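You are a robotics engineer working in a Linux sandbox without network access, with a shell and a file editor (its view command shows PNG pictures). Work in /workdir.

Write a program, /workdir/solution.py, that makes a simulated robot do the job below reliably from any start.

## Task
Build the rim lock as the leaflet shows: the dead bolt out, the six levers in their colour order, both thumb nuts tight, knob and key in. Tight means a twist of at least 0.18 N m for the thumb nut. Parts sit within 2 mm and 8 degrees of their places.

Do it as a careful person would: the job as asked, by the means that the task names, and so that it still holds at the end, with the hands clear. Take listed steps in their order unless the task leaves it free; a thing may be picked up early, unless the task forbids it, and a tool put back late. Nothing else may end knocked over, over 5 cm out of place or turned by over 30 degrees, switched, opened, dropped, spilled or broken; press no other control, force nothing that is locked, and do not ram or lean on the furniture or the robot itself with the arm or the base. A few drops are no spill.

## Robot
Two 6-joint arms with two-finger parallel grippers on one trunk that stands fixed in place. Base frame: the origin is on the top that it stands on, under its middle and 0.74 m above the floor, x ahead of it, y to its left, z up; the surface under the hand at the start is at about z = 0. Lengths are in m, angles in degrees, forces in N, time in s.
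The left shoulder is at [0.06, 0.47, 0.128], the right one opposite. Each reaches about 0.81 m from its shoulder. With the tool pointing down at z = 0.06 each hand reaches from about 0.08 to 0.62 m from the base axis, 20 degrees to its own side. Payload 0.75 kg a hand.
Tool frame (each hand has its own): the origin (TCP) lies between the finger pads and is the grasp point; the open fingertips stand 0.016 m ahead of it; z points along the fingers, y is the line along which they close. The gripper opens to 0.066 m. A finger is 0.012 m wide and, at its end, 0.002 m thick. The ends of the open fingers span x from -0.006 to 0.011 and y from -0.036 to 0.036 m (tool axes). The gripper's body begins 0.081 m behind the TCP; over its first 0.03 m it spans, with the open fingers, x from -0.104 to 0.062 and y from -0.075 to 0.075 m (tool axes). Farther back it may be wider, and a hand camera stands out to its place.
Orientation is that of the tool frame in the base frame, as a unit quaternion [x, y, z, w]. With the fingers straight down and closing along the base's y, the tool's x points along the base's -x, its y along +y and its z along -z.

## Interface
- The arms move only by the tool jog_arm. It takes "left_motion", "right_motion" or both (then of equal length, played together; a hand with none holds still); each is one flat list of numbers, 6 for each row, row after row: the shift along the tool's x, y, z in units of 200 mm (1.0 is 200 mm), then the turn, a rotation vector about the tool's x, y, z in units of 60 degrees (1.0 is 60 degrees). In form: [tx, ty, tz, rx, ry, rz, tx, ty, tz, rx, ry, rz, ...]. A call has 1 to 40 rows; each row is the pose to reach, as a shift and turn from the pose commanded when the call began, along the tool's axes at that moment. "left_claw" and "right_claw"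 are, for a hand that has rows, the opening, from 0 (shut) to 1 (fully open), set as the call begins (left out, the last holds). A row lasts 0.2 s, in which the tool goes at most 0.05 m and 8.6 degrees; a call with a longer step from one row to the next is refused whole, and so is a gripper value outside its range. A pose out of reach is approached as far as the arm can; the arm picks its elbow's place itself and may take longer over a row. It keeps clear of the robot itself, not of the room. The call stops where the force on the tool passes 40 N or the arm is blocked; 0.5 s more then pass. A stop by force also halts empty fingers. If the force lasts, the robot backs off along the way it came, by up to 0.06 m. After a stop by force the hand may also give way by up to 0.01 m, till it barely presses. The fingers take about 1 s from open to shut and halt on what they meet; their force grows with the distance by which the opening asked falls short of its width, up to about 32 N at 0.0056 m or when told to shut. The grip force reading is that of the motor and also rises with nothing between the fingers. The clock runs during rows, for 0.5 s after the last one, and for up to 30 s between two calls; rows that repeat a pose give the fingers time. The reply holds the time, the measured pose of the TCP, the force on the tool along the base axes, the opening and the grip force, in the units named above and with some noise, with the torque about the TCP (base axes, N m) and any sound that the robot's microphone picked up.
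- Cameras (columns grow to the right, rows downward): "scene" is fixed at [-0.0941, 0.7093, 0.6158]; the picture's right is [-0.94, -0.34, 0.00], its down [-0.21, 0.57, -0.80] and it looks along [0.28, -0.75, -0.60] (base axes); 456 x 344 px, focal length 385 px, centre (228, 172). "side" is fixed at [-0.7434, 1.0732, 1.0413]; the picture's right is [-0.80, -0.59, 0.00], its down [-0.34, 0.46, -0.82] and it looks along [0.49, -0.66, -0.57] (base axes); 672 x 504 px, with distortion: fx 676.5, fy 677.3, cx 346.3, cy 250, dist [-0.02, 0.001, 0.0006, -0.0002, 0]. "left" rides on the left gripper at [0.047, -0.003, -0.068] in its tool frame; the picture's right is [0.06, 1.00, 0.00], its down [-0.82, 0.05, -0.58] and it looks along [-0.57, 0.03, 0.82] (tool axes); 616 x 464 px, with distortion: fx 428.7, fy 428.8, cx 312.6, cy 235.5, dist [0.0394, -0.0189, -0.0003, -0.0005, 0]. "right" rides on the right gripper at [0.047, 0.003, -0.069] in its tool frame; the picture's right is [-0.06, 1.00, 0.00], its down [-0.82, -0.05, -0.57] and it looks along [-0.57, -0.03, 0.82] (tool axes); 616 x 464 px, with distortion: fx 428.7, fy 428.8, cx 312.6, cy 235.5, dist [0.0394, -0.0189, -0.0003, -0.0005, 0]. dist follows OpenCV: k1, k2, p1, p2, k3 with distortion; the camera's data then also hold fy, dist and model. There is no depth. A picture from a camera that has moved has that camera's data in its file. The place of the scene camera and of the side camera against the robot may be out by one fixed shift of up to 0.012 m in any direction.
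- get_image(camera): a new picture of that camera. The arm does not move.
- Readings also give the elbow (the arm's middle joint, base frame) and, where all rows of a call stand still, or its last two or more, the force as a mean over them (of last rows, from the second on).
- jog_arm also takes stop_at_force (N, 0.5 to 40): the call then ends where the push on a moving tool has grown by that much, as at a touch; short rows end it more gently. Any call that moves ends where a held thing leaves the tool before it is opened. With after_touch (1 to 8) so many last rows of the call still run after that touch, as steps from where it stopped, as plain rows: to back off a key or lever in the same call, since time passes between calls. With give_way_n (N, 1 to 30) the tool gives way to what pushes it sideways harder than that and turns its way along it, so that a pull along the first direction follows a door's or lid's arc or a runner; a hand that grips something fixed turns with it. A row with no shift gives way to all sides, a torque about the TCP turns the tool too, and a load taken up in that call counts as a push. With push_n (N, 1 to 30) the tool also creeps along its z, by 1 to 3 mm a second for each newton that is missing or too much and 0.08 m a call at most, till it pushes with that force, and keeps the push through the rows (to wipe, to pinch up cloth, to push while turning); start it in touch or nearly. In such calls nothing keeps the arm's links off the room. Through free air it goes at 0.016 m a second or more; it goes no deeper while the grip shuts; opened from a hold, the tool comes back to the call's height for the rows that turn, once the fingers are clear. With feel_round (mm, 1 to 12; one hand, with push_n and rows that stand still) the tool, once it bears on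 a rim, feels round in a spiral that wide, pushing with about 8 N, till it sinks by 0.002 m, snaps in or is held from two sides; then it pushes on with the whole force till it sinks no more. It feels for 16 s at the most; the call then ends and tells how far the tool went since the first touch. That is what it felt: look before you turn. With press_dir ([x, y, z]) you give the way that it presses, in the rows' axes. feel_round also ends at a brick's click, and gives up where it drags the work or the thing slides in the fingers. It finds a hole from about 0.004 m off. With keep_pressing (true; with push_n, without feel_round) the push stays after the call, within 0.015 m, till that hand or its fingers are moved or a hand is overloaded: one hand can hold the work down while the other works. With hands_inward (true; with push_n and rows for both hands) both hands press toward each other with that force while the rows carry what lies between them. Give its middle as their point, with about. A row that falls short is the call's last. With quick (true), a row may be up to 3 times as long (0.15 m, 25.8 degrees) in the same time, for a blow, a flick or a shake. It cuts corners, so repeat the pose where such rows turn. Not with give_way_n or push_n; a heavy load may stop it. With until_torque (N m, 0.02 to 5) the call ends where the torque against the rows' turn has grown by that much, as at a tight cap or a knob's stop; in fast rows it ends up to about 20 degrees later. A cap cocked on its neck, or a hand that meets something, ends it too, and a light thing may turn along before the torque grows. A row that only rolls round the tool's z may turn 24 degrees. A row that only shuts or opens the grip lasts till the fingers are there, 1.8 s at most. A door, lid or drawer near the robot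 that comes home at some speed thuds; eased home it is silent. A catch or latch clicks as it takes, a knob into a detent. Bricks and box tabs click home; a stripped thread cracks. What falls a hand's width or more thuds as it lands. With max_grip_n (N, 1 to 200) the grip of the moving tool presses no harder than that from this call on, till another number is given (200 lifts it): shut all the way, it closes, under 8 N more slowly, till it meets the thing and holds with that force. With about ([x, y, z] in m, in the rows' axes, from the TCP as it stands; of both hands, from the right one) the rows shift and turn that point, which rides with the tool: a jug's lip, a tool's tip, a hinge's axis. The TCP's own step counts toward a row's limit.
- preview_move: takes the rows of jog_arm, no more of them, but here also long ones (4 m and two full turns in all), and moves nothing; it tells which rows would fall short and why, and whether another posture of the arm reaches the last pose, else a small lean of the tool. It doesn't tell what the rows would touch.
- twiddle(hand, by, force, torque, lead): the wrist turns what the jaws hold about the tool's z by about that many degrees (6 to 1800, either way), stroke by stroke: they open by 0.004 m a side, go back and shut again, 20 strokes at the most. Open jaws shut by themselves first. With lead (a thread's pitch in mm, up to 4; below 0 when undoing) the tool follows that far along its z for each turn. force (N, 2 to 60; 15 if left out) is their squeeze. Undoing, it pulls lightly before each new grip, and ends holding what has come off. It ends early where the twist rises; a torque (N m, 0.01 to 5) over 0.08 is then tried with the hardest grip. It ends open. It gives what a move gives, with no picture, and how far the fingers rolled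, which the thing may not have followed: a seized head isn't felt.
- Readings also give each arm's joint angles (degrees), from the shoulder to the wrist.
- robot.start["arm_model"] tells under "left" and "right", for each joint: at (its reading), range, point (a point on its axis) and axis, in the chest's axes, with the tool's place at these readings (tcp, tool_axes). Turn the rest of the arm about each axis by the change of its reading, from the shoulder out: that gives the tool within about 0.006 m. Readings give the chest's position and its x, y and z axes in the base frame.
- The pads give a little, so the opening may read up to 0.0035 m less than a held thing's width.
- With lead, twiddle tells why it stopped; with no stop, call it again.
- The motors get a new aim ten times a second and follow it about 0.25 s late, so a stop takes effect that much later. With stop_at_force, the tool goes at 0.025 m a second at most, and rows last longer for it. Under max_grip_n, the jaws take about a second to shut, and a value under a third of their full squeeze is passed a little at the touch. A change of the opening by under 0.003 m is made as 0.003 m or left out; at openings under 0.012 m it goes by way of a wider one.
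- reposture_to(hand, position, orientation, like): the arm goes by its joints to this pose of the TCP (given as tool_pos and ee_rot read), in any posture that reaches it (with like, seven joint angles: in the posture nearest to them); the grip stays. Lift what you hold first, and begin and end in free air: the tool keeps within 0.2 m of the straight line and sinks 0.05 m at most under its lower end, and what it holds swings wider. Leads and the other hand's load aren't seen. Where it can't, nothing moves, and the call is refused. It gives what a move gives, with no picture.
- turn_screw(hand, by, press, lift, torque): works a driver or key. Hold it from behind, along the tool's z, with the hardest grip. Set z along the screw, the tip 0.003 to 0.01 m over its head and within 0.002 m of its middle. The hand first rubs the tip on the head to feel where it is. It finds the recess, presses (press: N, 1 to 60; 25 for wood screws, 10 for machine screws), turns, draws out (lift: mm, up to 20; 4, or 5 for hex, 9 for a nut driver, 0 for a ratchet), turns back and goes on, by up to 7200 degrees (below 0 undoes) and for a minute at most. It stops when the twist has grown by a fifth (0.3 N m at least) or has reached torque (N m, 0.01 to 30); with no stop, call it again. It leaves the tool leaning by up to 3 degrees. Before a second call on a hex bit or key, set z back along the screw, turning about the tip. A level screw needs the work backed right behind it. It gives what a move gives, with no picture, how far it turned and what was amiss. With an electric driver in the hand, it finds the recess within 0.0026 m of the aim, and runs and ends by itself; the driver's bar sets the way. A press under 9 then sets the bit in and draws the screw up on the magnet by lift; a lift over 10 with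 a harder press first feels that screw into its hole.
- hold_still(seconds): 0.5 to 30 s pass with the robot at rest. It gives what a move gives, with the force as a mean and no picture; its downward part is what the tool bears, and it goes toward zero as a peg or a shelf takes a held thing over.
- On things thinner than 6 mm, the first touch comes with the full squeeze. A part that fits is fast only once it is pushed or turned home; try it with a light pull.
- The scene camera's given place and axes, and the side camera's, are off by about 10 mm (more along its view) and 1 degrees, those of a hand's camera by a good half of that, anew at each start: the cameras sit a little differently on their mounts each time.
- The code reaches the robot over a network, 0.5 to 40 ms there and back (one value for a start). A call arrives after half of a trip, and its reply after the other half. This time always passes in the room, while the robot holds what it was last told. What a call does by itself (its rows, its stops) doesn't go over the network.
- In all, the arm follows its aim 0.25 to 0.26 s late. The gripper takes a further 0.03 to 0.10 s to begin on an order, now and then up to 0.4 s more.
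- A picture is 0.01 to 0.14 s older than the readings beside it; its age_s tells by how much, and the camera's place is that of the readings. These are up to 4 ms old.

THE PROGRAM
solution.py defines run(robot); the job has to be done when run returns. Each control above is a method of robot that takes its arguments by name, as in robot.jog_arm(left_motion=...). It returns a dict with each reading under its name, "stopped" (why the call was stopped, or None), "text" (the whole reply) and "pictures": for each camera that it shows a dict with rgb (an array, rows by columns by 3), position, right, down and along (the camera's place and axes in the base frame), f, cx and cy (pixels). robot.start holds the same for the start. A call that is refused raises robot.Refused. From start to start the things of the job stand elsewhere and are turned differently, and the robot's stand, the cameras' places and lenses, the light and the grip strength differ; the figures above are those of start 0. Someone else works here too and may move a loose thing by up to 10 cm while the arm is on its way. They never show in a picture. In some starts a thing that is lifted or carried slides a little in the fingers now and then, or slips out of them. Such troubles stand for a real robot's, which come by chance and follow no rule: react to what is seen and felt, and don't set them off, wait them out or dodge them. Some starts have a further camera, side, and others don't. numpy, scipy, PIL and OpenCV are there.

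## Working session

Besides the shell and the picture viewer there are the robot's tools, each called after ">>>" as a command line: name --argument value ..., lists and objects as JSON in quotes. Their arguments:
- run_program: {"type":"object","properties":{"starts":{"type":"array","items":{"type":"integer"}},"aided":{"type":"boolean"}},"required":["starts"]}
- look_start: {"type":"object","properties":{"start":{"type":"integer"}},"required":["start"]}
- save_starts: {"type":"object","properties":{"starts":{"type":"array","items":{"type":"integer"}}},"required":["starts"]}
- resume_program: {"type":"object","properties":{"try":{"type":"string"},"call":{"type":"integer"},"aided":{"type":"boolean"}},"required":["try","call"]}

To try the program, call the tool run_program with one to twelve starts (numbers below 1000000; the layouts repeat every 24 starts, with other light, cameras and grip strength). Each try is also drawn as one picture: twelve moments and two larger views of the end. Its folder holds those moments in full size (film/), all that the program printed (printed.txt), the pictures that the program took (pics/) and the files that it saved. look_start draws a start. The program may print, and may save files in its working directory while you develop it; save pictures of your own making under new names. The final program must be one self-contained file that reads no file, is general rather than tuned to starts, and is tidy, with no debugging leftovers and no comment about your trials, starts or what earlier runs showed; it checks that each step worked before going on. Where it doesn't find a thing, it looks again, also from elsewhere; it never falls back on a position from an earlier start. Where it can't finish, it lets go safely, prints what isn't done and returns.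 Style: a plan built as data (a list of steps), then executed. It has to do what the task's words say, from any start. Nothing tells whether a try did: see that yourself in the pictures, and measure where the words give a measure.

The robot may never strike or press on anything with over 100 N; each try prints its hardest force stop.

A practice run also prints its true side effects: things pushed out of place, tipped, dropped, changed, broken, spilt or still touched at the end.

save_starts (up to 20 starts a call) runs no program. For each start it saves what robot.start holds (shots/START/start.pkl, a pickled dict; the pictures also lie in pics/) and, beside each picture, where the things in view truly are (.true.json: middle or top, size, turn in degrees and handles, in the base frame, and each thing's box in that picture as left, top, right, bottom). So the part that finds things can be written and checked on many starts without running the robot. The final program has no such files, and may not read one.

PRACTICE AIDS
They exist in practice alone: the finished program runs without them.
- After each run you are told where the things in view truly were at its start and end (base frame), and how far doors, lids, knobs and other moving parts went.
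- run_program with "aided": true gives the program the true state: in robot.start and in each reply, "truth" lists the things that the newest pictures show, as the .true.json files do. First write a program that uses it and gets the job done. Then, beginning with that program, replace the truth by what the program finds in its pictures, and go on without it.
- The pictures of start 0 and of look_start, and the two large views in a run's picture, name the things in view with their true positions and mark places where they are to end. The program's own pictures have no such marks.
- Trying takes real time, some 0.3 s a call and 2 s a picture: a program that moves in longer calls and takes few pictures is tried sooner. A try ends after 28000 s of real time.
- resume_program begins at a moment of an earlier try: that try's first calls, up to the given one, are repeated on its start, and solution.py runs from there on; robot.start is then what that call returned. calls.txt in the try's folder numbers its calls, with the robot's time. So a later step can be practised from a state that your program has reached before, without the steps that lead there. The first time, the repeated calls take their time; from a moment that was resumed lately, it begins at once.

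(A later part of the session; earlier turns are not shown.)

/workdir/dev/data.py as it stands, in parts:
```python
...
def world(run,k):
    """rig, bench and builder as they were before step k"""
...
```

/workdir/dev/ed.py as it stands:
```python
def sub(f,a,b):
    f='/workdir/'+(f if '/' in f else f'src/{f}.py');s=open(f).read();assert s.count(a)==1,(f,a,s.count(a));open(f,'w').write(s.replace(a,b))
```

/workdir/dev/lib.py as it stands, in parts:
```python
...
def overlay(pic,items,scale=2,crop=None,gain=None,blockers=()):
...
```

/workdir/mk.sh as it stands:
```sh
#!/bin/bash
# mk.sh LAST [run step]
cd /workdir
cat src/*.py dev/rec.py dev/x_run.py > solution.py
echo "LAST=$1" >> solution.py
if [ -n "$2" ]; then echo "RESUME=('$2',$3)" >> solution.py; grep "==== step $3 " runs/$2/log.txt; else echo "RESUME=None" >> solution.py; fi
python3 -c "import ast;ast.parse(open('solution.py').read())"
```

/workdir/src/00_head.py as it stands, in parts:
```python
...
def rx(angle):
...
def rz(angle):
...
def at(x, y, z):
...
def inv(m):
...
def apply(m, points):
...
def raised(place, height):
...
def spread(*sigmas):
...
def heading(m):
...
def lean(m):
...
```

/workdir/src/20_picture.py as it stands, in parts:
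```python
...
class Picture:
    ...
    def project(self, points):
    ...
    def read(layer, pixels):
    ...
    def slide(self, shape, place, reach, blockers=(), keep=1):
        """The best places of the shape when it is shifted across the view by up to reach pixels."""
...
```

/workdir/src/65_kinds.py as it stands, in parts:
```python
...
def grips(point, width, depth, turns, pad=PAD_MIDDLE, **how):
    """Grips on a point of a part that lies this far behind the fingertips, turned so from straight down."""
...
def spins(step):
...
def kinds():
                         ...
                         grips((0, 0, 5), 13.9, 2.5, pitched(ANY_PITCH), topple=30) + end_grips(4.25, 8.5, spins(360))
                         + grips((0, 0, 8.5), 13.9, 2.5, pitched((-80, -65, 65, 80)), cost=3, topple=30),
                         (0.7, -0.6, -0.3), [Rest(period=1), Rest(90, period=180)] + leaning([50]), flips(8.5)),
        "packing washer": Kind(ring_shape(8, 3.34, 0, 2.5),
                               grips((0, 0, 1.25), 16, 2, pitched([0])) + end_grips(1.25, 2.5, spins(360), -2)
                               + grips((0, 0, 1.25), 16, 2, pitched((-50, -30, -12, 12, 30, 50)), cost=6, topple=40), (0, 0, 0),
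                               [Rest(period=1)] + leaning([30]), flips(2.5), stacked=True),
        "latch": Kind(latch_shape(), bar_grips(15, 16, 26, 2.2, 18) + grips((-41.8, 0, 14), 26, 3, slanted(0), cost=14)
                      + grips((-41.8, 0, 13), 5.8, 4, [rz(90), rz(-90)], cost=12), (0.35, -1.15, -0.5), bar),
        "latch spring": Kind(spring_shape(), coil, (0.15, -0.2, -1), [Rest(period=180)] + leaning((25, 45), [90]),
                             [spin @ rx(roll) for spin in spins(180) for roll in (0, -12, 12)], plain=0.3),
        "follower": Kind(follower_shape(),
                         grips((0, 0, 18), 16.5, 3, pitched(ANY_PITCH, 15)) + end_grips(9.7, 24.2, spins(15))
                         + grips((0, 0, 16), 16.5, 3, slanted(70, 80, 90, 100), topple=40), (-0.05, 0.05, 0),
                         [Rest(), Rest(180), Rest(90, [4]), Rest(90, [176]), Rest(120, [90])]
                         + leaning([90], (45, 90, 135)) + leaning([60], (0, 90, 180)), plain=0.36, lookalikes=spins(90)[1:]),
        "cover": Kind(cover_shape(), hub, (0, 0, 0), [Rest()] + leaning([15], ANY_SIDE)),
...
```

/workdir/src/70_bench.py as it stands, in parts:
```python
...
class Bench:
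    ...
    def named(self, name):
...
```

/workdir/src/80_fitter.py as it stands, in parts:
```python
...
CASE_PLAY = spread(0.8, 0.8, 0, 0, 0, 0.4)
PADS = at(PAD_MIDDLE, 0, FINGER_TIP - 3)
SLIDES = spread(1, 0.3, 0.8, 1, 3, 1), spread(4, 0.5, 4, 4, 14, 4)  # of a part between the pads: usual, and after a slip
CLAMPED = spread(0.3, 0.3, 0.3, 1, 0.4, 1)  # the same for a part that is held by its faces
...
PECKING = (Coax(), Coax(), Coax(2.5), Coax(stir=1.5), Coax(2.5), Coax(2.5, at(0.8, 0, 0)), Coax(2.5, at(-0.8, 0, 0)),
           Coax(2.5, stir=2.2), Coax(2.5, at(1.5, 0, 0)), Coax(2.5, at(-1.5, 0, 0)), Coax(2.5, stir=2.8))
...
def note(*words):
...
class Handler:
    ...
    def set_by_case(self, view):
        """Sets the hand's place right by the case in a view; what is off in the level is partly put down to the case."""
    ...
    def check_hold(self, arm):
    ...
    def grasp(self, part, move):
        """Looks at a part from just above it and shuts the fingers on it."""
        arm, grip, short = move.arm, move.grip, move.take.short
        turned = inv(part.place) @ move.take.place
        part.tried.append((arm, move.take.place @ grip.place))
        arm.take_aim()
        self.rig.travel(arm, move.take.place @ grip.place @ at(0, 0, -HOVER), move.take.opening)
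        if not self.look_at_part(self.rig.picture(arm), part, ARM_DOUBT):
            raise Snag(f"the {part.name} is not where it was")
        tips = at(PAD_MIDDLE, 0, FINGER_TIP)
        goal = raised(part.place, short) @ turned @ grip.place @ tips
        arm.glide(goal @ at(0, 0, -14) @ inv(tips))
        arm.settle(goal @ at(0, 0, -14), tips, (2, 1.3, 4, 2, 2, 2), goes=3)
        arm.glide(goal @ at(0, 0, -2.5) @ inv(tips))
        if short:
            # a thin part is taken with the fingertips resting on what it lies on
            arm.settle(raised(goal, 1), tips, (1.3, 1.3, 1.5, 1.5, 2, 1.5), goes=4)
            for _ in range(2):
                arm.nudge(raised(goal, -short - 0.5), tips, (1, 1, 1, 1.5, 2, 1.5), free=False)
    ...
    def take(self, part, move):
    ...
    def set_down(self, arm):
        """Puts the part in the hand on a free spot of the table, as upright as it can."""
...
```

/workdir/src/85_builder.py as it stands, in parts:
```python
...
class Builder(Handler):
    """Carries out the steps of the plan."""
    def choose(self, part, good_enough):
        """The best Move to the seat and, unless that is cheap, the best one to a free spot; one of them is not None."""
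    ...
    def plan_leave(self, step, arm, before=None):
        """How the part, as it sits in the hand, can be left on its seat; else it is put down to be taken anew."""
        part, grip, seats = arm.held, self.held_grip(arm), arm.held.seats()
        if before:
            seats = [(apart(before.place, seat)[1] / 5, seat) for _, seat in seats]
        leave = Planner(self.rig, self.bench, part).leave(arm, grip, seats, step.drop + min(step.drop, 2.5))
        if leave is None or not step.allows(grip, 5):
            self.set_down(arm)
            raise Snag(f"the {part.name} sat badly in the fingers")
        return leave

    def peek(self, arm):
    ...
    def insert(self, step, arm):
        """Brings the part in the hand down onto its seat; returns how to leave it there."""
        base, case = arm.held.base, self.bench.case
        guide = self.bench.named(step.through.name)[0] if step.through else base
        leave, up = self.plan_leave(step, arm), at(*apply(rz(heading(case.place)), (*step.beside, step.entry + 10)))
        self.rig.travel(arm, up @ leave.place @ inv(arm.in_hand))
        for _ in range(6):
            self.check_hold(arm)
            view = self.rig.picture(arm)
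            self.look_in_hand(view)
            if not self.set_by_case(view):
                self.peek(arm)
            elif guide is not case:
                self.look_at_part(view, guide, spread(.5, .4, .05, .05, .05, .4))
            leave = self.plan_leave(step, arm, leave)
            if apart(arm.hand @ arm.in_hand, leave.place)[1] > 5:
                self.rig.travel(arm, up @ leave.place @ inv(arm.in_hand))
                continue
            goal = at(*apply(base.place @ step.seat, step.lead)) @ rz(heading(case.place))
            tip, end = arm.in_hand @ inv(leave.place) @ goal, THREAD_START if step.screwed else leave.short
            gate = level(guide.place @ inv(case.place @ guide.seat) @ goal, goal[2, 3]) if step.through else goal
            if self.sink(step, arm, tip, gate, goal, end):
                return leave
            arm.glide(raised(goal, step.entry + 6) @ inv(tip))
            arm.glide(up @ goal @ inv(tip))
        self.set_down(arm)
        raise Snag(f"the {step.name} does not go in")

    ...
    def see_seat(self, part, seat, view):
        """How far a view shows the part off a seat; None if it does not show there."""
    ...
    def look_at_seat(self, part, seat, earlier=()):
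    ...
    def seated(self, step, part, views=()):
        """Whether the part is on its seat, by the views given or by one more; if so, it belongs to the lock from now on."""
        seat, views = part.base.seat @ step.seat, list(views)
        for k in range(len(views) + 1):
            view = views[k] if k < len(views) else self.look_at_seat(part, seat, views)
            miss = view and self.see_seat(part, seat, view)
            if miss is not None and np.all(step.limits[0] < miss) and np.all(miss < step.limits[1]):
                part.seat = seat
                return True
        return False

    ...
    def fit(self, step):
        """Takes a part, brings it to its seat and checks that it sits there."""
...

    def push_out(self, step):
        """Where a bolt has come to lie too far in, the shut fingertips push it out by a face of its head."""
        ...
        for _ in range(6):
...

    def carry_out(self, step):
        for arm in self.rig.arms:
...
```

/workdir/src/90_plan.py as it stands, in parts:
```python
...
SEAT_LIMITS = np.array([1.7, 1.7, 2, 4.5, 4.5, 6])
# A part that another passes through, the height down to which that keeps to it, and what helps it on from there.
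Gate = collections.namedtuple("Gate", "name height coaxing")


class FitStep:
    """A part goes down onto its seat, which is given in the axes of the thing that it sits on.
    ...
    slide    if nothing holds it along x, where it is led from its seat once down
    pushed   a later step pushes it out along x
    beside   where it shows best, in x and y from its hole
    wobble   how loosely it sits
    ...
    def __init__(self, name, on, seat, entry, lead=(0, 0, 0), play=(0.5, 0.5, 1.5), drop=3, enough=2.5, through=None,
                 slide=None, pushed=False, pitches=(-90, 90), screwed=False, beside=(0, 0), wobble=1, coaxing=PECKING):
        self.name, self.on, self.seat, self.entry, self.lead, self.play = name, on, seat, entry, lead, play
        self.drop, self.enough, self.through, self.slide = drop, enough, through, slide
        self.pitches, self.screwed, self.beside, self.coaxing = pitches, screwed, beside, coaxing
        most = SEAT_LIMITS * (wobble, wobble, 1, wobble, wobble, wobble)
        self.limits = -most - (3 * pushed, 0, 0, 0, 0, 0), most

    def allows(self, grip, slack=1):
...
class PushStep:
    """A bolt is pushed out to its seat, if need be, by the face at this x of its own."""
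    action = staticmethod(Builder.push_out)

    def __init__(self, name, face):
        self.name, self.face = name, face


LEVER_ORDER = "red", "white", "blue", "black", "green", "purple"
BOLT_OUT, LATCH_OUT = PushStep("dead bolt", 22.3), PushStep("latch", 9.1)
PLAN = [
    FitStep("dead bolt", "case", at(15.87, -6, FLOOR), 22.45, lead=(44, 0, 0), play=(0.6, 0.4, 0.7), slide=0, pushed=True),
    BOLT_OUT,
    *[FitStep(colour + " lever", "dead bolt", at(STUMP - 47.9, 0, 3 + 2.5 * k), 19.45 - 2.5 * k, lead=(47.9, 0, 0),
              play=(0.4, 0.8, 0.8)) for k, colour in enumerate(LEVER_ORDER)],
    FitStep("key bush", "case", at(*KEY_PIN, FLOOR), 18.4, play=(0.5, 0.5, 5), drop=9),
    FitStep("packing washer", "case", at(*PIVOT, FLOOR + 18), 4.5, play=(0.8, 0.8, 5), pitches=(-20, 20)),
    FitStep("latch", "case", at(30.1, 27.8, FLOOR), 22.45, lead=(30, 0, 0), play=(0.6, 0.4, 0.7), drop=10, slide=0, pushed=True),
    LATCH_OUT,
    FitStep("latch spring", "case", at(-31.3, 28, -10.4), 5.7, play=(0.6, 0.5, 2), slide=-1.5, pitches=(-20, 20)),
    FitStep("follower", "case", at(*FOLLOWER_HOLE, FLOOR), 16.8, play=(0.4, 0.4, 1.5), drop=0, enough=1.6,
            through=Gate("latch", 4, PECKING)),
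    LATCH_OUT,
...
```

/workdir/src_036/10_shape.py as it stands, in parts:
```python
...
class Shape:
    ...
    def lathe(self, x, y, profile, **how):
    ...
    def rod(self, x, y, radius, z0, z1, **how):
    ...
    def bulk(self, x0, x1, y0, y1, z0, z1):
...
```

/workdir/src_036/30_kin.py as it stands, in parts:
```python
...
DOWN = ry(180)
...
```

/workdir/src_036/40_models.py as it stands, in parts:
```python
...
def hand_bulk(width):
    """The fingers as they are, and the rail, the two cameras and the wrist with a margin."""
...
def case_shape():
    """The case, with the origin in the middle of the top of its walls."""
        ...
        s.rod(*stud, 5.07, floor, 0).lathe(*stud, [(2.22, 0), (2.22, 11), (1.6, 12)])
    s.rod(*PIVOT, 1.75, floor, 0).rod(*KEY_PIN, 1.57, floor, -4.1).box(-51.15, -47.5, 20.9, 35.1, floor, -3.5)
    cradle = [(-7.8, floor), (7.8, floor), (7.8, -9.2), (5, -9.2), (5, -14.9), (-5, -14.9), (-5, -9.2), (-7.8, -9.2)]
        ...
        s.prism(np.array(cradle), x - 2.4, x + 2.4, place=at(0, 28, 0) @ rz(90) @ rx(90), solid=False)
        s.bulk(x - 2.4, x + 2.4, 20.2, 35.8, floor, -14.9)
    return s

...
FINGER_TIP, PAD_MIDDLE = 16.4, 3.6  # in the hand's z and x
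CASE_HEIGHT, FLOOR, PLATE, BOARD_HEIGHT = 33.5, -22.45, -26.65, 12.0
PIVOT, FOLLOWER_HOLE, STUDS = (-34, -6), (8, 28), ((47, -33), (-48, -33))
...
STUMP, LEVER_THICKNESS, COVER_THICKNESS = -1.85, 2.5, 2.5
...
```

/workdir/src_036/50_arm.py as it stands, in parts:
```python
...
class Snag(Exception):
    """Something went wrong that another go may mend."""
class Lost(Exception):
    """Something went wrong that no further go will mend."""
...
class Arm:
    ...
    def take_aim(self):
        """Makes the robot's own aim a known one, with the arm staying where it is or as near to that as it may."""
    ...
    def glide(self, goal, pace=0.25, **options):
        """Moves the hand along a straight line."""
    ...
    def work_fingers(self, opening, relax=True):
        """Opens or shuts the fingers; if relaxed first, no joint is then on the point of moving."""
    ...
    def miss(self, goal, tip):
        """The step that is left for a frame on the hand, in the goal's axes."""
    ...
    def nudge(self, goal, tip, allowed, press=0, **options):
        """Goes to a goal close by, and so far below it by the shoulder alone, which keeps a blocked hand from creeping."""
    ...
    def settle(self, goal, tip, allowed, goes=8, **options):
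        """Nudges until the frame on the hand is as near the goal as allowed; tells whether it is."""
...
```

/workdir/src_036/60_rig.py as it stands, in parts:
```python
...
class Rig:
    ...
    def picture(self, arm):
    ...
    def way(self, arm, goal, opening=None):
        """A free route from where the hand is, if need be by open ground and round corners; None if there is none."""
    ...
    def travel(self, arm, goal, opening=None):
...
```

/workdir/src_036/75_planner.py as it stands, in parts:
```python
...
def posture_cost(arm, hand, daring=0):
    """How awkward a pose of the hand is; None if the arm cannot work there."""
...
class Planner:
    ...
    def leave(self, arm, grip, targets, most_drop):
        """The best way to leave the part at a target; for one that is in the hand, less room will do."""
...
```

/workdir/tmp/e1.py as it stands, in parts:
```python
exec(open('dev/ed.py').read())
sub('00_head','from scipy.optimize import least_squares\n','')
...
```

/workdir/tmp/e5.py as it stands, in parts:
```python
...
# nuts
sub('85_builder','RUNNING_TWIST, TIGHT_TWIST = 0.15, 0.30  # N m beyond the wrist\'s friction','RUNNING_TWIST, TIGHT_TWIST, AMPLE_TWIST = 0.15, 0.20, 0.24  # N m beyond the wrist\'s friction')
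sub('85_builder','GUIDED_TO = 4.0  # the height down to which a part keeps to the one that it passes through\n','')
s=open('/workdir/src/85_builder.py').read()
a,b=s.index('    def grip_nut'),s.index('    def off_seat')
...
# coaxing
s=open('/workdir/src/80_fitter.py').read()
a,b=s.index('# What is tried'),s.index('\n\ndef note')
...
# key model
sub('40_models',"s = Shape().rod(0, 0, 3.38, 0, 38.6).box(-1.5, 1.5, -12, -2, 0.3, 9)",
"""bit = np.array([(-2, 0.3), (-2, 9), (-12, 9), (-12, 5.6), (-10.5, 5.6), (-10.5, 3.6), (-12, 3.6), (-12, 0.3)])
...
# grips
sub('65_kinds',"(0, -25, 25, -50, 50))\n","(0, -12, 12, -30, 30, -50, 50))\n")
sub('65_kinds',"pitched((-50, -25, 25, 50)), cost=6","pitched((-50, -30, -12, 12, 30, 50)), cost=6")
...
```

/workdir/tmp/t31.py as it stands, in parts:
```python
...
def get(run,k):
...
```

```bash
cd /workdir && cp -r src src_040 && cat > tmp/e2.py <<'EOF'
exec(open('dev/ed.py').read())
s=open('src/85_builder.py').read()
i=s.index('    def push_out(self, step):');j=s.index('    def carry_out(')
s=s[:i]+'''    def plan_shove(self, part, point, way, length):
        """The arm that has most room for a shove, and the poses of its fingertips at the beginning and at the end."""
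        options, fingers = [], hand_bulk(0)
        for arm in self.rig.arms:
            room = self.rig.room(arm, part)
            for tilt, spin in itertools.product((0, -10, 10, -20, 20), spins(90)):
                start = at(*point) @ rx(tilt) @ spin @ DOWN
                touch = next(d for d in itertools.count(0, 0.2) if part.shape.gap(fingers, at(*d * way) @ start @ inv(TIPS)) < 0.1)
                start, end = part.place @ start, part.place @ at(*(touch + length) * way) @ start
                cost = posture_cost(arm, start @ inv(TIPS))
                gap = min(touch, *[room.gap(fingers, tips @ inv(TIPS)) for tips in (raised(start, 30), start, end)])
                if cost is not None and gap > 0:
                    options.append((cost + max(0, 3 - gap), arm, start, end))
        if not options:
            raise Snag(f"there is no room to push the {part.name}")
        return min(options, key=lambda option: option[0])[1:]

    def shove(self, part, point, way, length):
        """Brings the shut fingertips down at a point of a part, and pushes the part so far that way, all in its axes."""
        arm, *ends = self.plan_shove(part, point, way, length)
        before = part.place
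        arm.take_aim()
        self.rig.travel(arm, raised(ends[0], 25) @ inv(TIPS), 0)
        arm.work_fingers(0)
        self.set_by_case(self.rig.picture(arm))
        start, end = (part.place @ inv(before) @ tips for tips in ends)
        along = (inv(end) @ part.place)[:3, :3] @ way
        arm.settle(raised(start, 14), TIPS, (1.2, 1.2, 3, 2, 2, 2), goes=3)
        arm.glide(start @ inv(TIPS))
        arm.settle(start, TIPS, (1.5, 1.5, 1, 2, 2, 2), goes=3)
        for _ in range(5):
            note("push", arm.side, along, arm.miss(end, TIPS), arm.force)
            if arm.miss(end, TIPS)[:3] @ along < 0.3:
                break
            arm.nudge(end, TIPS, (*(1.2 - 0.8 * np.abs(along)), 2, 2, 2), free=False)
        arm.glide(raised(start, 30) @ inv(TIPS))

    def push_home(self, step):
        """Shoves a bolt that lies too far in, or askew, until a picture shows it on its seat."""
        part, views = self.bench.named(step.name)[0], []
        for _ in range(8):
            views += filter(None, [self.look_at_seat(part, part.seat, views[-1:])])
            if not views or self.see_seat(part, part.seat, views[-1]) is None:
                continue
            moved = inv(self.bench.case.place @ part.seat) @ part.place
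            for point, axis, least, most in step.shoves:
                off = (apply(moved, point) - point)[axis]
                if not least < off < most:
                    self.shove(part, point, -np.sign(off) * np.eye(3)[axis], abs(off))
                    break
            else:
                return
        raise Lost(f"the {part.name} does not go home")

'''+s[j:]
open('src/85_builder.py','w').write(s)
sub('85_builder','''        for _ in range(6):
            self.check_hold(arm)''','''        for _ in range(3 if step.needs else 6):
            self.check_hold(arm)''')
sub('85_builder','''        self.set_down(arm)
        raise Snag(f"the {step.name} does not go in")''','''        self.set_down(arm)
        if step.needs:
            self.push_home(step.needs)
        raise Snag(f"the {step.name} does not go in")''')
sub('85_builder','''np.all(step.limits[0] < miss) and np.all(miss < step.limits[1]):''','''np.all(np.abs(miss) < step.limits):''')
sub('80_fitter','PADS = at(PAD_MIDDLE, 0, FINGER_TIP - 3)\n','TIPS, PADS = at(PAD_MIDDLE, 0, FINGER_TIP), at(PAD_MIDDLE, 0, FINGER_TIP - 3)\n')
s=open('src/80_fitter.py').read()
s=s.replace('        tips = at(PAD_MIDDLE, 0, FINGER_TIP)\n','')
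import re
s=re.sub(r'\btips\b','TIPS',s);open('src/80_fitter.py','w').write(s)
sub('90_plan','''    pushed   a later step pushes it out along x
''','''    slack    how much further off it may lie in x, y and heading, as it is then pushed home
    needs    the PushStep that is done again if it does not go in
''')
sub('90_plan','slide=None, pushed=False, pitches=(-90, 90), screwed=False, beside=(0, 0), wobble=1, coaxing=PECKING):','slide=None, slack=(0, 0, 0), needs=None, pitches=(-90, 90), screwed=False, beside=(0, 0), wobble=1,\n                 coaxing=PECKING):')
sub('90_plan','self.drop, self.enough, self.through, self.slide = drop, enough, through, slide','self.drop, self.enough, self.through, self.slide, self.needs = drop, enough, through, slide, needs')
sub('90_plan','''        most = SEAT_LIMITS * (wobble, wobble, 1, wobble, wobble, wobble)
        self.limits = -most - (3 * pushed, 0, 0, 0, 0, 0), most
''','''        self.limits = SEAT_LIMITS * (wobble, wobble, 1, wobble, wobble, wobble) + (*slack[:2], 0, 0, 0, slack[2])
''')
sub('90_plan','''    """A bolt is pushed out to its seat, if need be, by the face at this x of its own."""
    action = staticmethod(Builder.push_out)

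    def __init__(self, name, face):
        self.name, self.face = name, face
''','''    """A bolt is pushed home with these Shoves, as far as it needs them."""
    action = staticmethod(Builder.push_home)

    def __init__(self, name, *shoves):
        self.name, self.shoves = name, shoves
''')
sub('90_plan','''Gate = collections.namedtuple("Gate", "name height coaxing")
''','''Gate = collections.namedtuple("Gate", "name height coaxing")
# Where the fingertips come down in a part's axes, along which axis they push, and between what limits no push is needed there.
Shove = collections.namedtuple("Shove", "point axis least most")
''')
sub('90_plan','''BOLT_OUT, LATCH_OUT = PushStep("dead bolt", 22.3), PushStep("latch", 9.1)
''','''BOLT_OUT = PushStep("dead bolt", Shove((15.3, 0, 12), 0, -1, np.inf))
LATCH_OUT = PushStep("latch", Shove((2.1, 0, 12), 0, -1, np.inf))
LATCH_STRAIGHT = PushStep("latch", *LATCH_OUT.shoves, Shove((-22, 0, 3), 1, -1.4, 1.4))
''')
sub('90_plan','slide=0, pushed=True),\n    BOLT','slide=0, slack=(3, 0, 0)),\n    BOLT')
sub('90_plan','''"dead bolt", at(STUMP - 47.9, 0, 3 + 2.5 * k), 19.45 - 2.5 * k, lead=(47.9, 0, 0),
              play=(0.4, 0.8, 0.8))''','''"case", at(*PIVOT, FLOOR + 3 + 2.5 * k), 19.45 - 2.5 * k, lead=(47.9, 0, 0),
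              play=(0.4, 0.5, 0.6), needs=BOLT_OUT)''')
sub('90_plan','''drop=10, slide=0, pushed=True),
    LATCH_OUT,''','''drop=10, slide=0,
            slack=(3, 3, 3)),
    LATCH_STRAIGHT,''')
sub('90_plan','''pitches=(-20, 20)),
    FitStep("follower"''','''pitches=(-20, 20),
            needs=LATCH_STRAIGHT),
    LATCH_STRAIGHT,
    FitStep("follower"''')
sub('90_plan','''through=Gate("latch", 4, PECKING)),''','''through=Gate("latch", 4, PECKING), needs=LATCH_STRAIGHT),''')
sub('40_models','''    s.rod(*PIVOT, 1.75, floor, 0).rod(''','''    s.lathe(*PIVOT, [(2.8, floor), (2.8, -1.2), (1.7, 0)])
    s.rod(''')
EOF
python3 tmp/e2.py && python3 final.py && cat > tmp/t33.py <<'EOF'
exec(open('/workdir/dev/data.py').read())
import time
for run in ('036_start63','036_start1072','036_start1006','036_start66'):
 for k in (1,4,13,14):
  rig,bench,b=world(run,k)
  for st in {1:[BOLT_OUT],4:[BOLT_OUT],13:[LATCH_STRAIGHT],14:[LATCH_OUT,BOLT_OUT]}[k]:
   part=bench.named(st.name)[0]
   for point,axis,_,_ in st.shoves:
    for off in ((-1.5,-5),(-5,1.8))[axis]:
        part.place=bench.case.place@part.seat@(at(off,0,0) if axis==0 else at(30,0,0)@rz(-np.degrees(off/52))@at(-30,0,0));t=time.time()
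        try: arm,s,e=b.plan_shove(part,point,-np.sign(off)*np.eye(3)[axis],abs(off))
        except Snag as x: print(run,k,st.name,axis,off,x);continue
        print(run,k,st.name,axis,off,arm.side,round(heading(inv(part.place)@s)),round(180-lean(s)),(inv(part.place)@(e-s)[:,3])[:2],np.array([rig.room(arm,part).gap(hand_bulk(0),h@inv(TIPS)) for h in (raised(s,30),s,e)]),bool(rig.way(arm,raised(s,25)@inv(TIPS),0)),round(time.time()-t,1))
EOF
python3 tmp/t33.py; sed -n '/def room/,/def park/p' src/60_rig.py
```

```text
unused ['_', 'run']
2469 lines; longest 131 over 130: [2304] over 120: 46
036_start63 1 dead bolt 0 -1.5 right -90 0 [ 4.5 -0. ] [20.44 12.   12.  ] True 0.6
036_start63 1 dead bolt 0 -5 right -90 0 [ 8. -0.] [22.47 12.   12.  ] True 0.4
036_start63 4 dead bolt 0 -1.5 right -90 0 [4.5 0. ] [20.44  6.26 10.37] True 0.7
036_start63 4 dead bolt 0 -5 right -90 0 [ 8. -0.] [22.47  4.   10.37] True 0.7
036_start63 13 latch 0 -1.5 right -90 0 [4.5 0. ] [19.55  6.06  6.06] True 0.7
036_start63 13 latch 0 -5 right -90 0 [8. 0.] [19.55  6.06  6.06] True 0.7
036_start63 13 latch 1 -5 right -90 10 [-0.   8.6] [14.13  2.13  0.79] True 0.7
036_start63 13 latch 1 1.8 right 0 10 [ 0. -7.] [12.3   2.74  2.74] True 0.7
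036_start63 14 latch 0 -1.5 right -90 0 [4.5 0. ] [19.55  6.06  6.06] True 0.8
036_start63 14 latch 0 -5 right -90 0 [8. 0.] [19.55  4.3   6.06] True 0.7
036_start63 14 dead bolt 0 -1.5 right -90 0 [4.5 0. ] [20.44  2.5   6.61] True 0.7
036_start63 14 dead bolt 0 -5 there is no room to push the dead bolt
036_start1072 1 dead bolt 0 -1.5 left 90 0 [4.5 0. ] [22.55 11.35 11.35] True 0.9
036_start1072 1 dead bolt 0 -5 left 90 0 [ 8. -0.] [22.55 12.   11.35] True 0.8
036_start1072 4 dead bolt 0 -1.5 left 90 0 [4.5 0. ] [22.55  6.5  10.64] True 0.6
036_start1072 4 dead bolt 0 -5 left 90 0 [8. 0.] [22.55  4.   10.64] True 0.8
036_start1072 13 latch 0 -1.5 left 90 0 [ 4.5 -0. ] [18.1   3.12  6.24] True 0.7
036_start1072 13 latch 0 -5 right 90 0 [8. 0.] [19.55  3.61  7.95] True 0.8
036_start1072 13 latch 1 -5 there is no room to push the latch
036_start1072 13 latch 1 1.8 right 180 10 [-0. -7.] [12.3   2.74  2.74] True 0.9
036_start1072 14 latch 0 -1.5 left 90 0 [4.5 0. ] [18.53  3.5   6.62] True 0.6
036_start1072 14 latch 0 -5 right 90 0 [ 8. -0.] [19.55  3.79  7.95] True 0.6
036_start1072 14 dead bolt 0 -1.5 left 90 0 [4.5 0. ] [22.55  2.65  6.76] True 0.6
036_start1072 14 dead bolt 0 -5 there is no room to push the dead bolt
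036_start1006 1 dead bolt 0 -1.5 left 90 0 [4.5 0. ] [22.55 11.35 11.35] True 0.6
036_start1006 1 dead bolt 0 -5 left 90 0 [ 8. -0.] [22.55 12.   11.35] True 0.6
036_start1006 4 dead bolt 0 -1.5 left 90 0 [ 4.5 -0. ] [22.55  6.03 10.14] True 0.8
036_start1006 4 dead bolt 0 -5 left 90 0 [ 8. -0.] [22.55  4.   10.14] True 0.6
036_start1006 13 latch 0 -1.5 left 90 0 [ 4.5 -0. ] [18.03  3.03  6.15] True 0.5
036_start1006 13 latch 0 -5 left 90 10 [ 7. -0.] [21.89 10.05 10.05] True 0.5
036_start1006 13 latch 1 -5 there is no room to push the latch
036_start1006 13 latch 1 1.8 right 180 10 [ 0. -7.] [12.3   2.74  2.73] True 0.7
036_start1006 14 latch 0 -1.5 left 90 0 [ 4.5 -0. ] [17.42  2.42  5.52] True 0.5
036_start1006 14 latch 0 -5 left 90 10 [7. 0.] [19.33  4.79 10.05] True 0.5
036_start1006 14 dead bolt 0 -1.5 left 90 0 [ 4.5 -0. ] [22.55  2.43  6.54] True 0.5
036_start1006 14 dead bolt 0 -5 there is no room to push the dead bolt
036_start66 1 dead bolt 0 -1.5 right -90 0 [ 4.5 -0. ] [20.44 12.   12.  ] True 0.8
036_start66 1 dead bolt 0 -5 right -90 0 [8. 0.] [22.47 12.   12.  ] True 0.8
036_start66 4 dead bolt 0 -1.5 right -90 0 [ 4.5 -0. ] [20.44  6.02 10.13] True 0.7
036_start66 4 dead bolt 0 -5 right -90 0 [ 8. -0.] [22.47  4.   10.13] True 0.6
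036_start66 13 latch 0 -1.5 right -90 0 [ 4.5 -0. ] [19.55  6.06  6.06] True 0.8
036_start66 13 latch 0 -5 right -90 0 [8. 0.] [19.55  6.06  6.06] True 0.7
036_start66 13 latch 1 -5 right -90 10 [0.  8.6] [14.13  2.13  0.79] True 0.8
036_start66 13 latch 1 1.8 right 0 10 [ 0. -7.] [12.3   2.74  2.74] True 0.8
036_start66 14 latch 0 -1.5 right -90 0 [ 4.5 -0. ] [19.55  6.06  6.06] True 0.7
036_start66 14 latch 0 -5 right -90 0 [8. 0.] [19.55  4.12  6.06] True 0.7
036_start66 14 dead bolt 0 -1.5 right -90 0 [ 4.5 -0. ] [20.44  2.14  6.25] True 0.7
036_start66 14 dead bolt 0 -5 there is no room to push the dead bolt
    def room(self, arm, *without):
        """All that this arm must keep clear of, as one shape; the other hand counts as parked."""
        shape = Room(arm)
        for thing in self.standing(*without):
            shape.add(thing.shape, thing.place, edges=False)
        return shape.add(hand_bulk(FULL_OPENING), PARK[self.other(arm).side], edges=False)

    def other(self, arm):
        return self.arms[arm is self.arms[0]]

    def route(self, arm, start, goal, room, load):
        """Postures that lead up, across and down from one pose of the hand to another; None if there is no way."""
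        def lowest(hand):
            return apply(hand, load.hull)[:, 2].min()

        step = to_step(inv(start) @ goal)
        near = np.linalg.norm((goal - start)[:2, 3]) < 40 and np.linalg.norm(step[3:]) < 25
        floor = min(lowest(start), lowest(goal))
        cruise = LOW_CRUISE if arm.held else self.cruise
        for level in (floor if near else max(floor, cruise)) + np.array([0, 15, 35, 65, 100, 150]):
            over = [raised(end, max(0, level - lowest(end))) for end in (start, goal)]
            up, down = line(start, over[0]), [over[1]] + line(over[1], goal)
            postures = [arm.joints_for(hand) for hand in up + down]
            if min(map(arm.room_at, postures)) < min(1, arm.room_at(arm.q) - 3):
                continue
            a, b = postures[len(up) - 1:len(up) + 1]
            count = int(np.abs((b - a) * [2, 2, 2, 1, 1, 0.6]).max() / 5) + 2
            across = [arm.fix @ arm.chain(q)[-1] for q in np.linspace(a, b, count)]
            if (all(room.gap(load, hand) > 7 and lowest(hand) > level - 12 for hand in across)
                    and all(room.gap(load, hand) > min(0, room.gap(load, start)) - 1 for hand in up[:-1] + down[1:-1])):
                return postures
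        return None

    def way_out(self, arm, hand, room, load):
        """Postures that shift the hand out of a tight spot step by step, and then park it; None if there are none."""
        least, park, seen, queue = min(3, room.gap(load, hand)), PARK[arm.side], set(), [(0, [(0, 0, 0)])]
        while queue and len(seen) < 700:
            shifts = heapq.heappop(queue)[1]
            rest = self.route(arm, at(*shifts[-1]) @ hand, park, room, load)
            if rest:
                return [arm.joints_for(at(*shift) @ hand) for shift in shifts] + rest
            for shift in set(itertools.product(*[(s - 12, s, s + 12) for s in shifts[-1]])) - seen:
                seen.add(shift)
                there = at(*shift) @ hand
                if arm.room_at(arm.joints_for(there)) > 1 and (gap := room.gap(load, there)) > least:
                    heapq.heappush(queue, (0.3 * apart(there, park)[0] - min(gap, 40), shifts + [shift]))
        return None

    def way(self, arm, goal, opening=None):
        """A free route from where the hand is, if need be by open ground and round corners; None if there is none."""
        room, load = self.room(arm), arm.bulk(opening)
        path = self.route(arm, arm.hand, goal, room, load)
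        for stop in PARK[arm.side], at(220, SHOULDER[arm.side][1] / 3, 220) @ DOWN:
            first = not path and self.route(arm, arm.hand, stop, room, load)
            second = first and self.route(arm, stop, goal, room, load)
            path = first + second if second else path
        back = not path and self.way_out(arm, goal, room, load)
        out = back and self.way_out(arm, arm.hand, room, load)
        return out + back[::-1] if out else path

    def travel(self, arm, goal, opening=None):
        if goal is not PARK[arm.side]:
            self.park(self.other(arm))
        arm.fix = np.eye(4)
        path = self.way(arm, goal, opening)
        if path is None:
            raise Snag("there is no free way for the " + arm.side + " hand")
        arm.follow(path, opening=opening)
        arm.check_arrival()

    def park(self, arm):
```

```bash
cd /workdir && cat > tmp/e3.py <<'EOF'
exec(open('dev/ed.py').read())
sub('90_plan','Shove((-22, 0, 3), 1, -1.4, 1.4)','Shove((-9, 0, 3), 1, -1.1, 1.1)')
sub('85_builder','''            for tilt, spin in itertools.product((0, -10, 10, -20, 20), spins(90)):
                start = at(*point) @ rx(tilt) @ spin @ DOWN
                touch = next(d for d in itertools.count(0, 0.2) if part.shape.gap(fingers, at(*d * way) @ start @ inv(TIPS)) < 0.1)
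''','''            for nearer, tilt, spin in itertools.product((0, 1.5), (0, -6, 6, -13, 13), spins(90)):
                start = at(*point + nearer * way) @ rx(tilt) @ spin @ DOWN
                hand = start @ inv(TIPS)
                touch = next(free for free in itertools.count(0, 0.2) if part.shape.gap(fingers, at(*free * way) @ hand) < 0.1)
''')
sub('85_builder','and gap > 0:','and gap > -1.5:')
EOF
python3 tmp/e3.py; sed -i 's/(-5,1.8)/(-3.5,1.4)/;s/off\/52/off\/39/;s/for k in (1,4,13,14)/for k in (13,14)/' tmp/t33.py; python3 tmp/t33.py | grep -v "latch 0"
```

```text
036_start63 13 latch 1 -3.5 left 90 6 [-0.   5.7] [11.91  2.48  2.48] True 1.3
036_start63 13 latch 1 1.4 right 0 6 [-0.  -5.4] [13.63  2.84  2.84] True 1.3
036_start63 14 dead bolt 0 -1.5 right -90 0 [4.5 0. ] [20.44  2.5   6.61] True 1.1
036_start63 14 dead bolt 0 -5 right -90 0 [6.6 0. ] [21.56  0.68  6.7 ] True 1.1
036_start1072 13 latch 1 -3.5 right 90 6 [-0.   5.7] [11.91  2.48  2.48] True 1.6
036_start1072 13 latch 1 1.4 right 180 6 [ 0. -7.] [12.21  2.84  2.84] True 1.6
036_start1072 14 dead bolt 0 -1.5 left 90 0 [4.5 0. ] [22.55  2.65  6.76] True 1.3
036_start1072 14 dead bolt 0 -5 left 90 0 [6.6 0. ] [22.55  0.83  6.86] True 1.3
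036_start1006 13 latch 1 -3.5 right 90 6 [-0.   7.1] [13.07  1.12  0.7 ] True 1.5
036_start1006 13 latch 1 1.4 right 180 6 [-0.  -5.4] [11.51  2.84  2.84] True 1.5
036_start1006 14 dead bolt 0 -1.5 left 90 0 [ 4.5 -0. ] [22.55  2.43  6.54] True 1.2
036_start1006 14 dead bolt 0 -5 left 90 0 [ 6.6 -0. ] [22.55  0.6   6.63] True 1.3
036_start66 13 latch 1 -3.5 left 90 6 [-0.   5.7] [11.91  2.48  2.48] True 1.5
036_start66 13 latch 1 1.4 right 0 6 [ 0.  -5.4] [13.63  2.84  2.84] True 1.4
036_start66 14 dead bolt 0 -1.5 right -90 0 [ 4.5 -0. ] [20.44  2.14  6.25] True 0.8
036_start66 14 dead bolt 0 -5 right -90 0 [ 6.6 -0. ] [21.56  0.31  6.34] True 0.8
```

```bash
cd /workdir && cat > tmp/e4.py <<'EOF'
exec(open('dev/ed.py').read())
sub('40_models','''        s.bulk(x - 2.4, x + 2.4, 20.2, 35.8, floor, -14.9)
''','''        for y0, y1, top in ((20.2, 23, -9.2), (23, 33, -14.9), (33, 35.8, -9.2)):
            s.bulk(x - 2.4, x + 2.4, y0, y1, floor, top)
''')
sub('65_kinds','''                      + grips((-41.8, 0, 13), 5.8, 4, [rz(90), rz(-90)], cost=12), (0.35, -1.15, -0.5), bar),''','''                      + [grip for z in (11, 16) for grip in grips((-41.8, 0, z), 5.8, 2, [rz(90), rz(-90)], cost=z)],
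                      (0.35, -1.15, -0.5), bar),''')
EOF
cat > tmp/t34.py <<'EOF'
exec(open('/workdir/dev/data.py').read())
for run in ('036_start63','036_start1072','036_start1006','036_start66'):
  for k,name in ((10,'latch'),(12,'latch spring'),(13,'follower'),(12,'latch')):
    rig,bench,b=world(run,k);part=bench.named(name)[0];part.step=[s for s in PLAN if s.name==name][0];part.base=bench.case
    try: m,a=b.choose(part,12)
    except Snag as s: print(run,name,s);continue
    print(run,name,*[x and (x.arm.side,round(float(x.cost),1),x.grip.width,x.grip.cost,x.take.short,x.leave.opening,x.leave.short) for x in (m,a)])
EOF
python3 tmp/t34.py; python3 tmp/e4.py; echo; python3 tmp/t34.py
cat > tmp/t35.py <<'EOF'
exec(open('/workdir/tmp/t31.py').read().split("run='040")[0])
sh=case_shape();C=at(117,10,CASE_HEIGHT)@rz(90);ims=[]
for k in (217,):
    pic,cam=get('040_start2008',k)
    best=max([pic.fit(sh,m,spread(10,10,10,4,4,4),[],reach=12) for dz in (-8,0,8) for a in (-4,0,4) for _,m in pic.slide(sh,inv(cam)@raised(C,dz)@rz(a),70,[],3)],key=lambda f:f.score)
    u=pic.project(apply(best.place,np.array([*PIVOT,-6.])));cv2.imwrite('tmp/a.png',overlay(pic,[(sh,best.place)],8,(u[0]-45,u[1]-40,u[0]+45,u[1]+40)))
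EOF
python3 tmp/t35.py
```

```text
036_start63 latch ('right', 3.5, 26, 0.0, 0, 32, 9.5) None
036_start63 latch spring ('right', 0.5, 9, 0.0, 0, 15, 0) None
036_start63 follower ('right', 0.3, 16.5, 0.0, 0, 22.5, 0) None
036_start63 latch ('left', 13.6, 5.8, 12, 0, 11.8, 1.5) ('right', 15.8, 5.8, 12, 0, 11.8, 0)
036_start1072 latch ('left', 3.5, 26, 0.0, 0, 32, 9.5) None
036_start1072 latch spring ('left', 0.6, 9, 0.0, 0, 15, 0) None
036_start1072 follower None ('left', 7.8, 16.5, 0.0, 0, 22.5, 0)
036_start1072 latch ('right', 17.0, 5.8, 12, 1, 11.8, 5) ('right', 15.6, 5.8, 12, 1, 11.8, 0)
036_start1006 latch ('left', 3.5, 26, 0.0, 0, 32, 9.5) None
036_start1006 latch spring ('left', 0.5, 9, 0.0, 0, 15, 0) None
036_start1006 follower ('left', 1.1, 16.5, 0.0, 0, 22.5, 0) None
036_start1006 latch ('left', 5.3, 26, 0.0, 0, 32, 9.5) None
036_start66 latch ('right', 3.5, 26, 0.0, 0, 32, 9.5) None
036_start66 latch spring ('right', 1.2, 9, 0.0, 0, 15, 0) None
036_start66 follower ('left', 0.4, 16.5, 0.0, 0, 22.5, 0) None
036_start66 latch ('left', 13.5, 5.8, 12, 0, 11.8, 1.5) ('left', 15.0, 5.8, 12, 0, 11.8, 0)

036_start63 latch ('right', 3.5, 26, 0.0, 0, 32, 9.5) None
036_start63 latch spring ('right', 0.7, 9, 0.0, 0, 15, 0) None
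036_start63 follower ('right', 0.3, 16.5, 0.0, 0, 22.5, 0) None
036_start63 latch ('left', 18.3, 5.8, 16, 0, 11.8, 1.5) ('right', 20.2, 5.8, 16, 0, 11.8, 0)
036_start1072 latch ('left', 3.5, 26, 0.0, 0, 32, 9.5) None
036_start1072 latch spring ('left', 0.8, 9, 0.0, 0, 15, 0) None
036_start1072 follower None ('left', 7.8, 16.5, 0.0, 0, 22.5, 0)
036_start1072 latch ('right', 18.3, 5.8, 16, 0, 11.8, 1.5) ('right', 17.5, 5.8, 16, 0, 11.8, 0)
036_start1006 latch ('left', 3.5, 26, 0.0, 0, 32, 9.5) None
036_start1006 latch spring ('left', 0.8, 9, 0.0, 0, 15, 0) None
036_start1006 follower ('left', 1.1, 16.5, 0.0, 0, 22.5, 0) None
036_start1006 latch ('left', 24.7, 5.8, 16, 2, 11.8, 9.5) ('right', 21.2, 5.8, 16, 2, 11.8, 0)
036_start66 latch ('right', 3.5, 26, 0.0, 0, 32, 9.5) None
036_start66 latch spring ('right', 1.5, 9, 0.0, 0, 15, 0) None
036_start66 follower ('left', 0.4, 16.5, 0.0, 0, 22.5, 0) None
036_start66 latch ('left', 18.2, 5.8, 16, 0, 11.8, 1.5) ('left', 19.3, 5.8, 16, 0, 11.8, 0)
```

View /workdir/tmp/a.png

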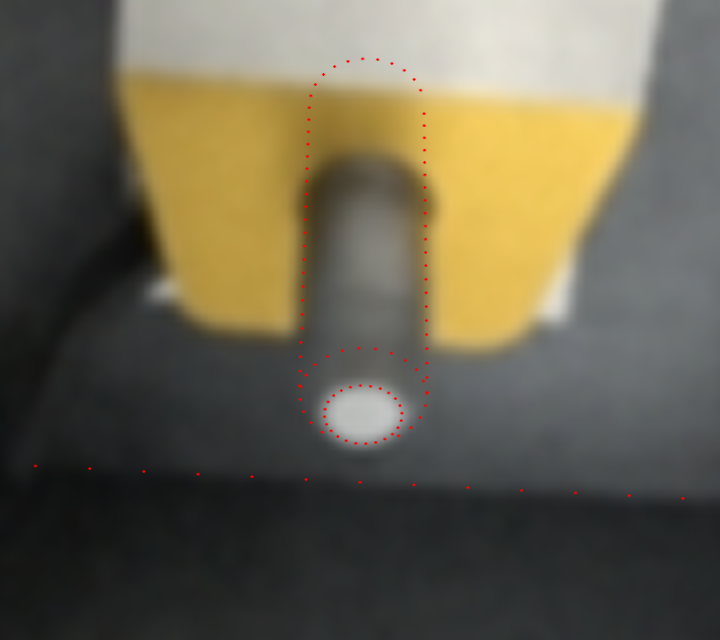

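```bash
cd /workdir && cat > dev/x_shove.py <<'EOF'

SKIP=(8,9)
_carry=Builder.carry_out;DONE=[]
def _co(self,step):
    k=len(DONE);DONE.append(step);X,Y=np.eye(3)[:2]
    def spoil(name,point,way,length):
        part=self.bench.named(name)[0];note('SPOIL',name,way,length)
        try: self.shove(part,point,way,length)
        except Snag as s: note('SNAG spoil',s)
    if step.name=='white lever': spoil('dead bolt',(66.8,0,12),-X,3.5)
    if step is LATCH_STRAIGHT:
        if DONE.count(step)==1:
            _carry(self,step);spoil('latch',(-9,0,3),-Y,3.3)
        else: spoil('latch',(-9,0,3),Y,1.5)
    return _carry(self,step)
Builder.carry_out=_co
EOF
./mk.sh 17 && cat dev/x_shove.py >> solution.py && mkdir -p keep/040_start2012 keep/040_start2004 && cp runs/040_start2012/pics/{1,2,3,4,5}*left* keep/040_start2012/
```

```text
(no output)
```

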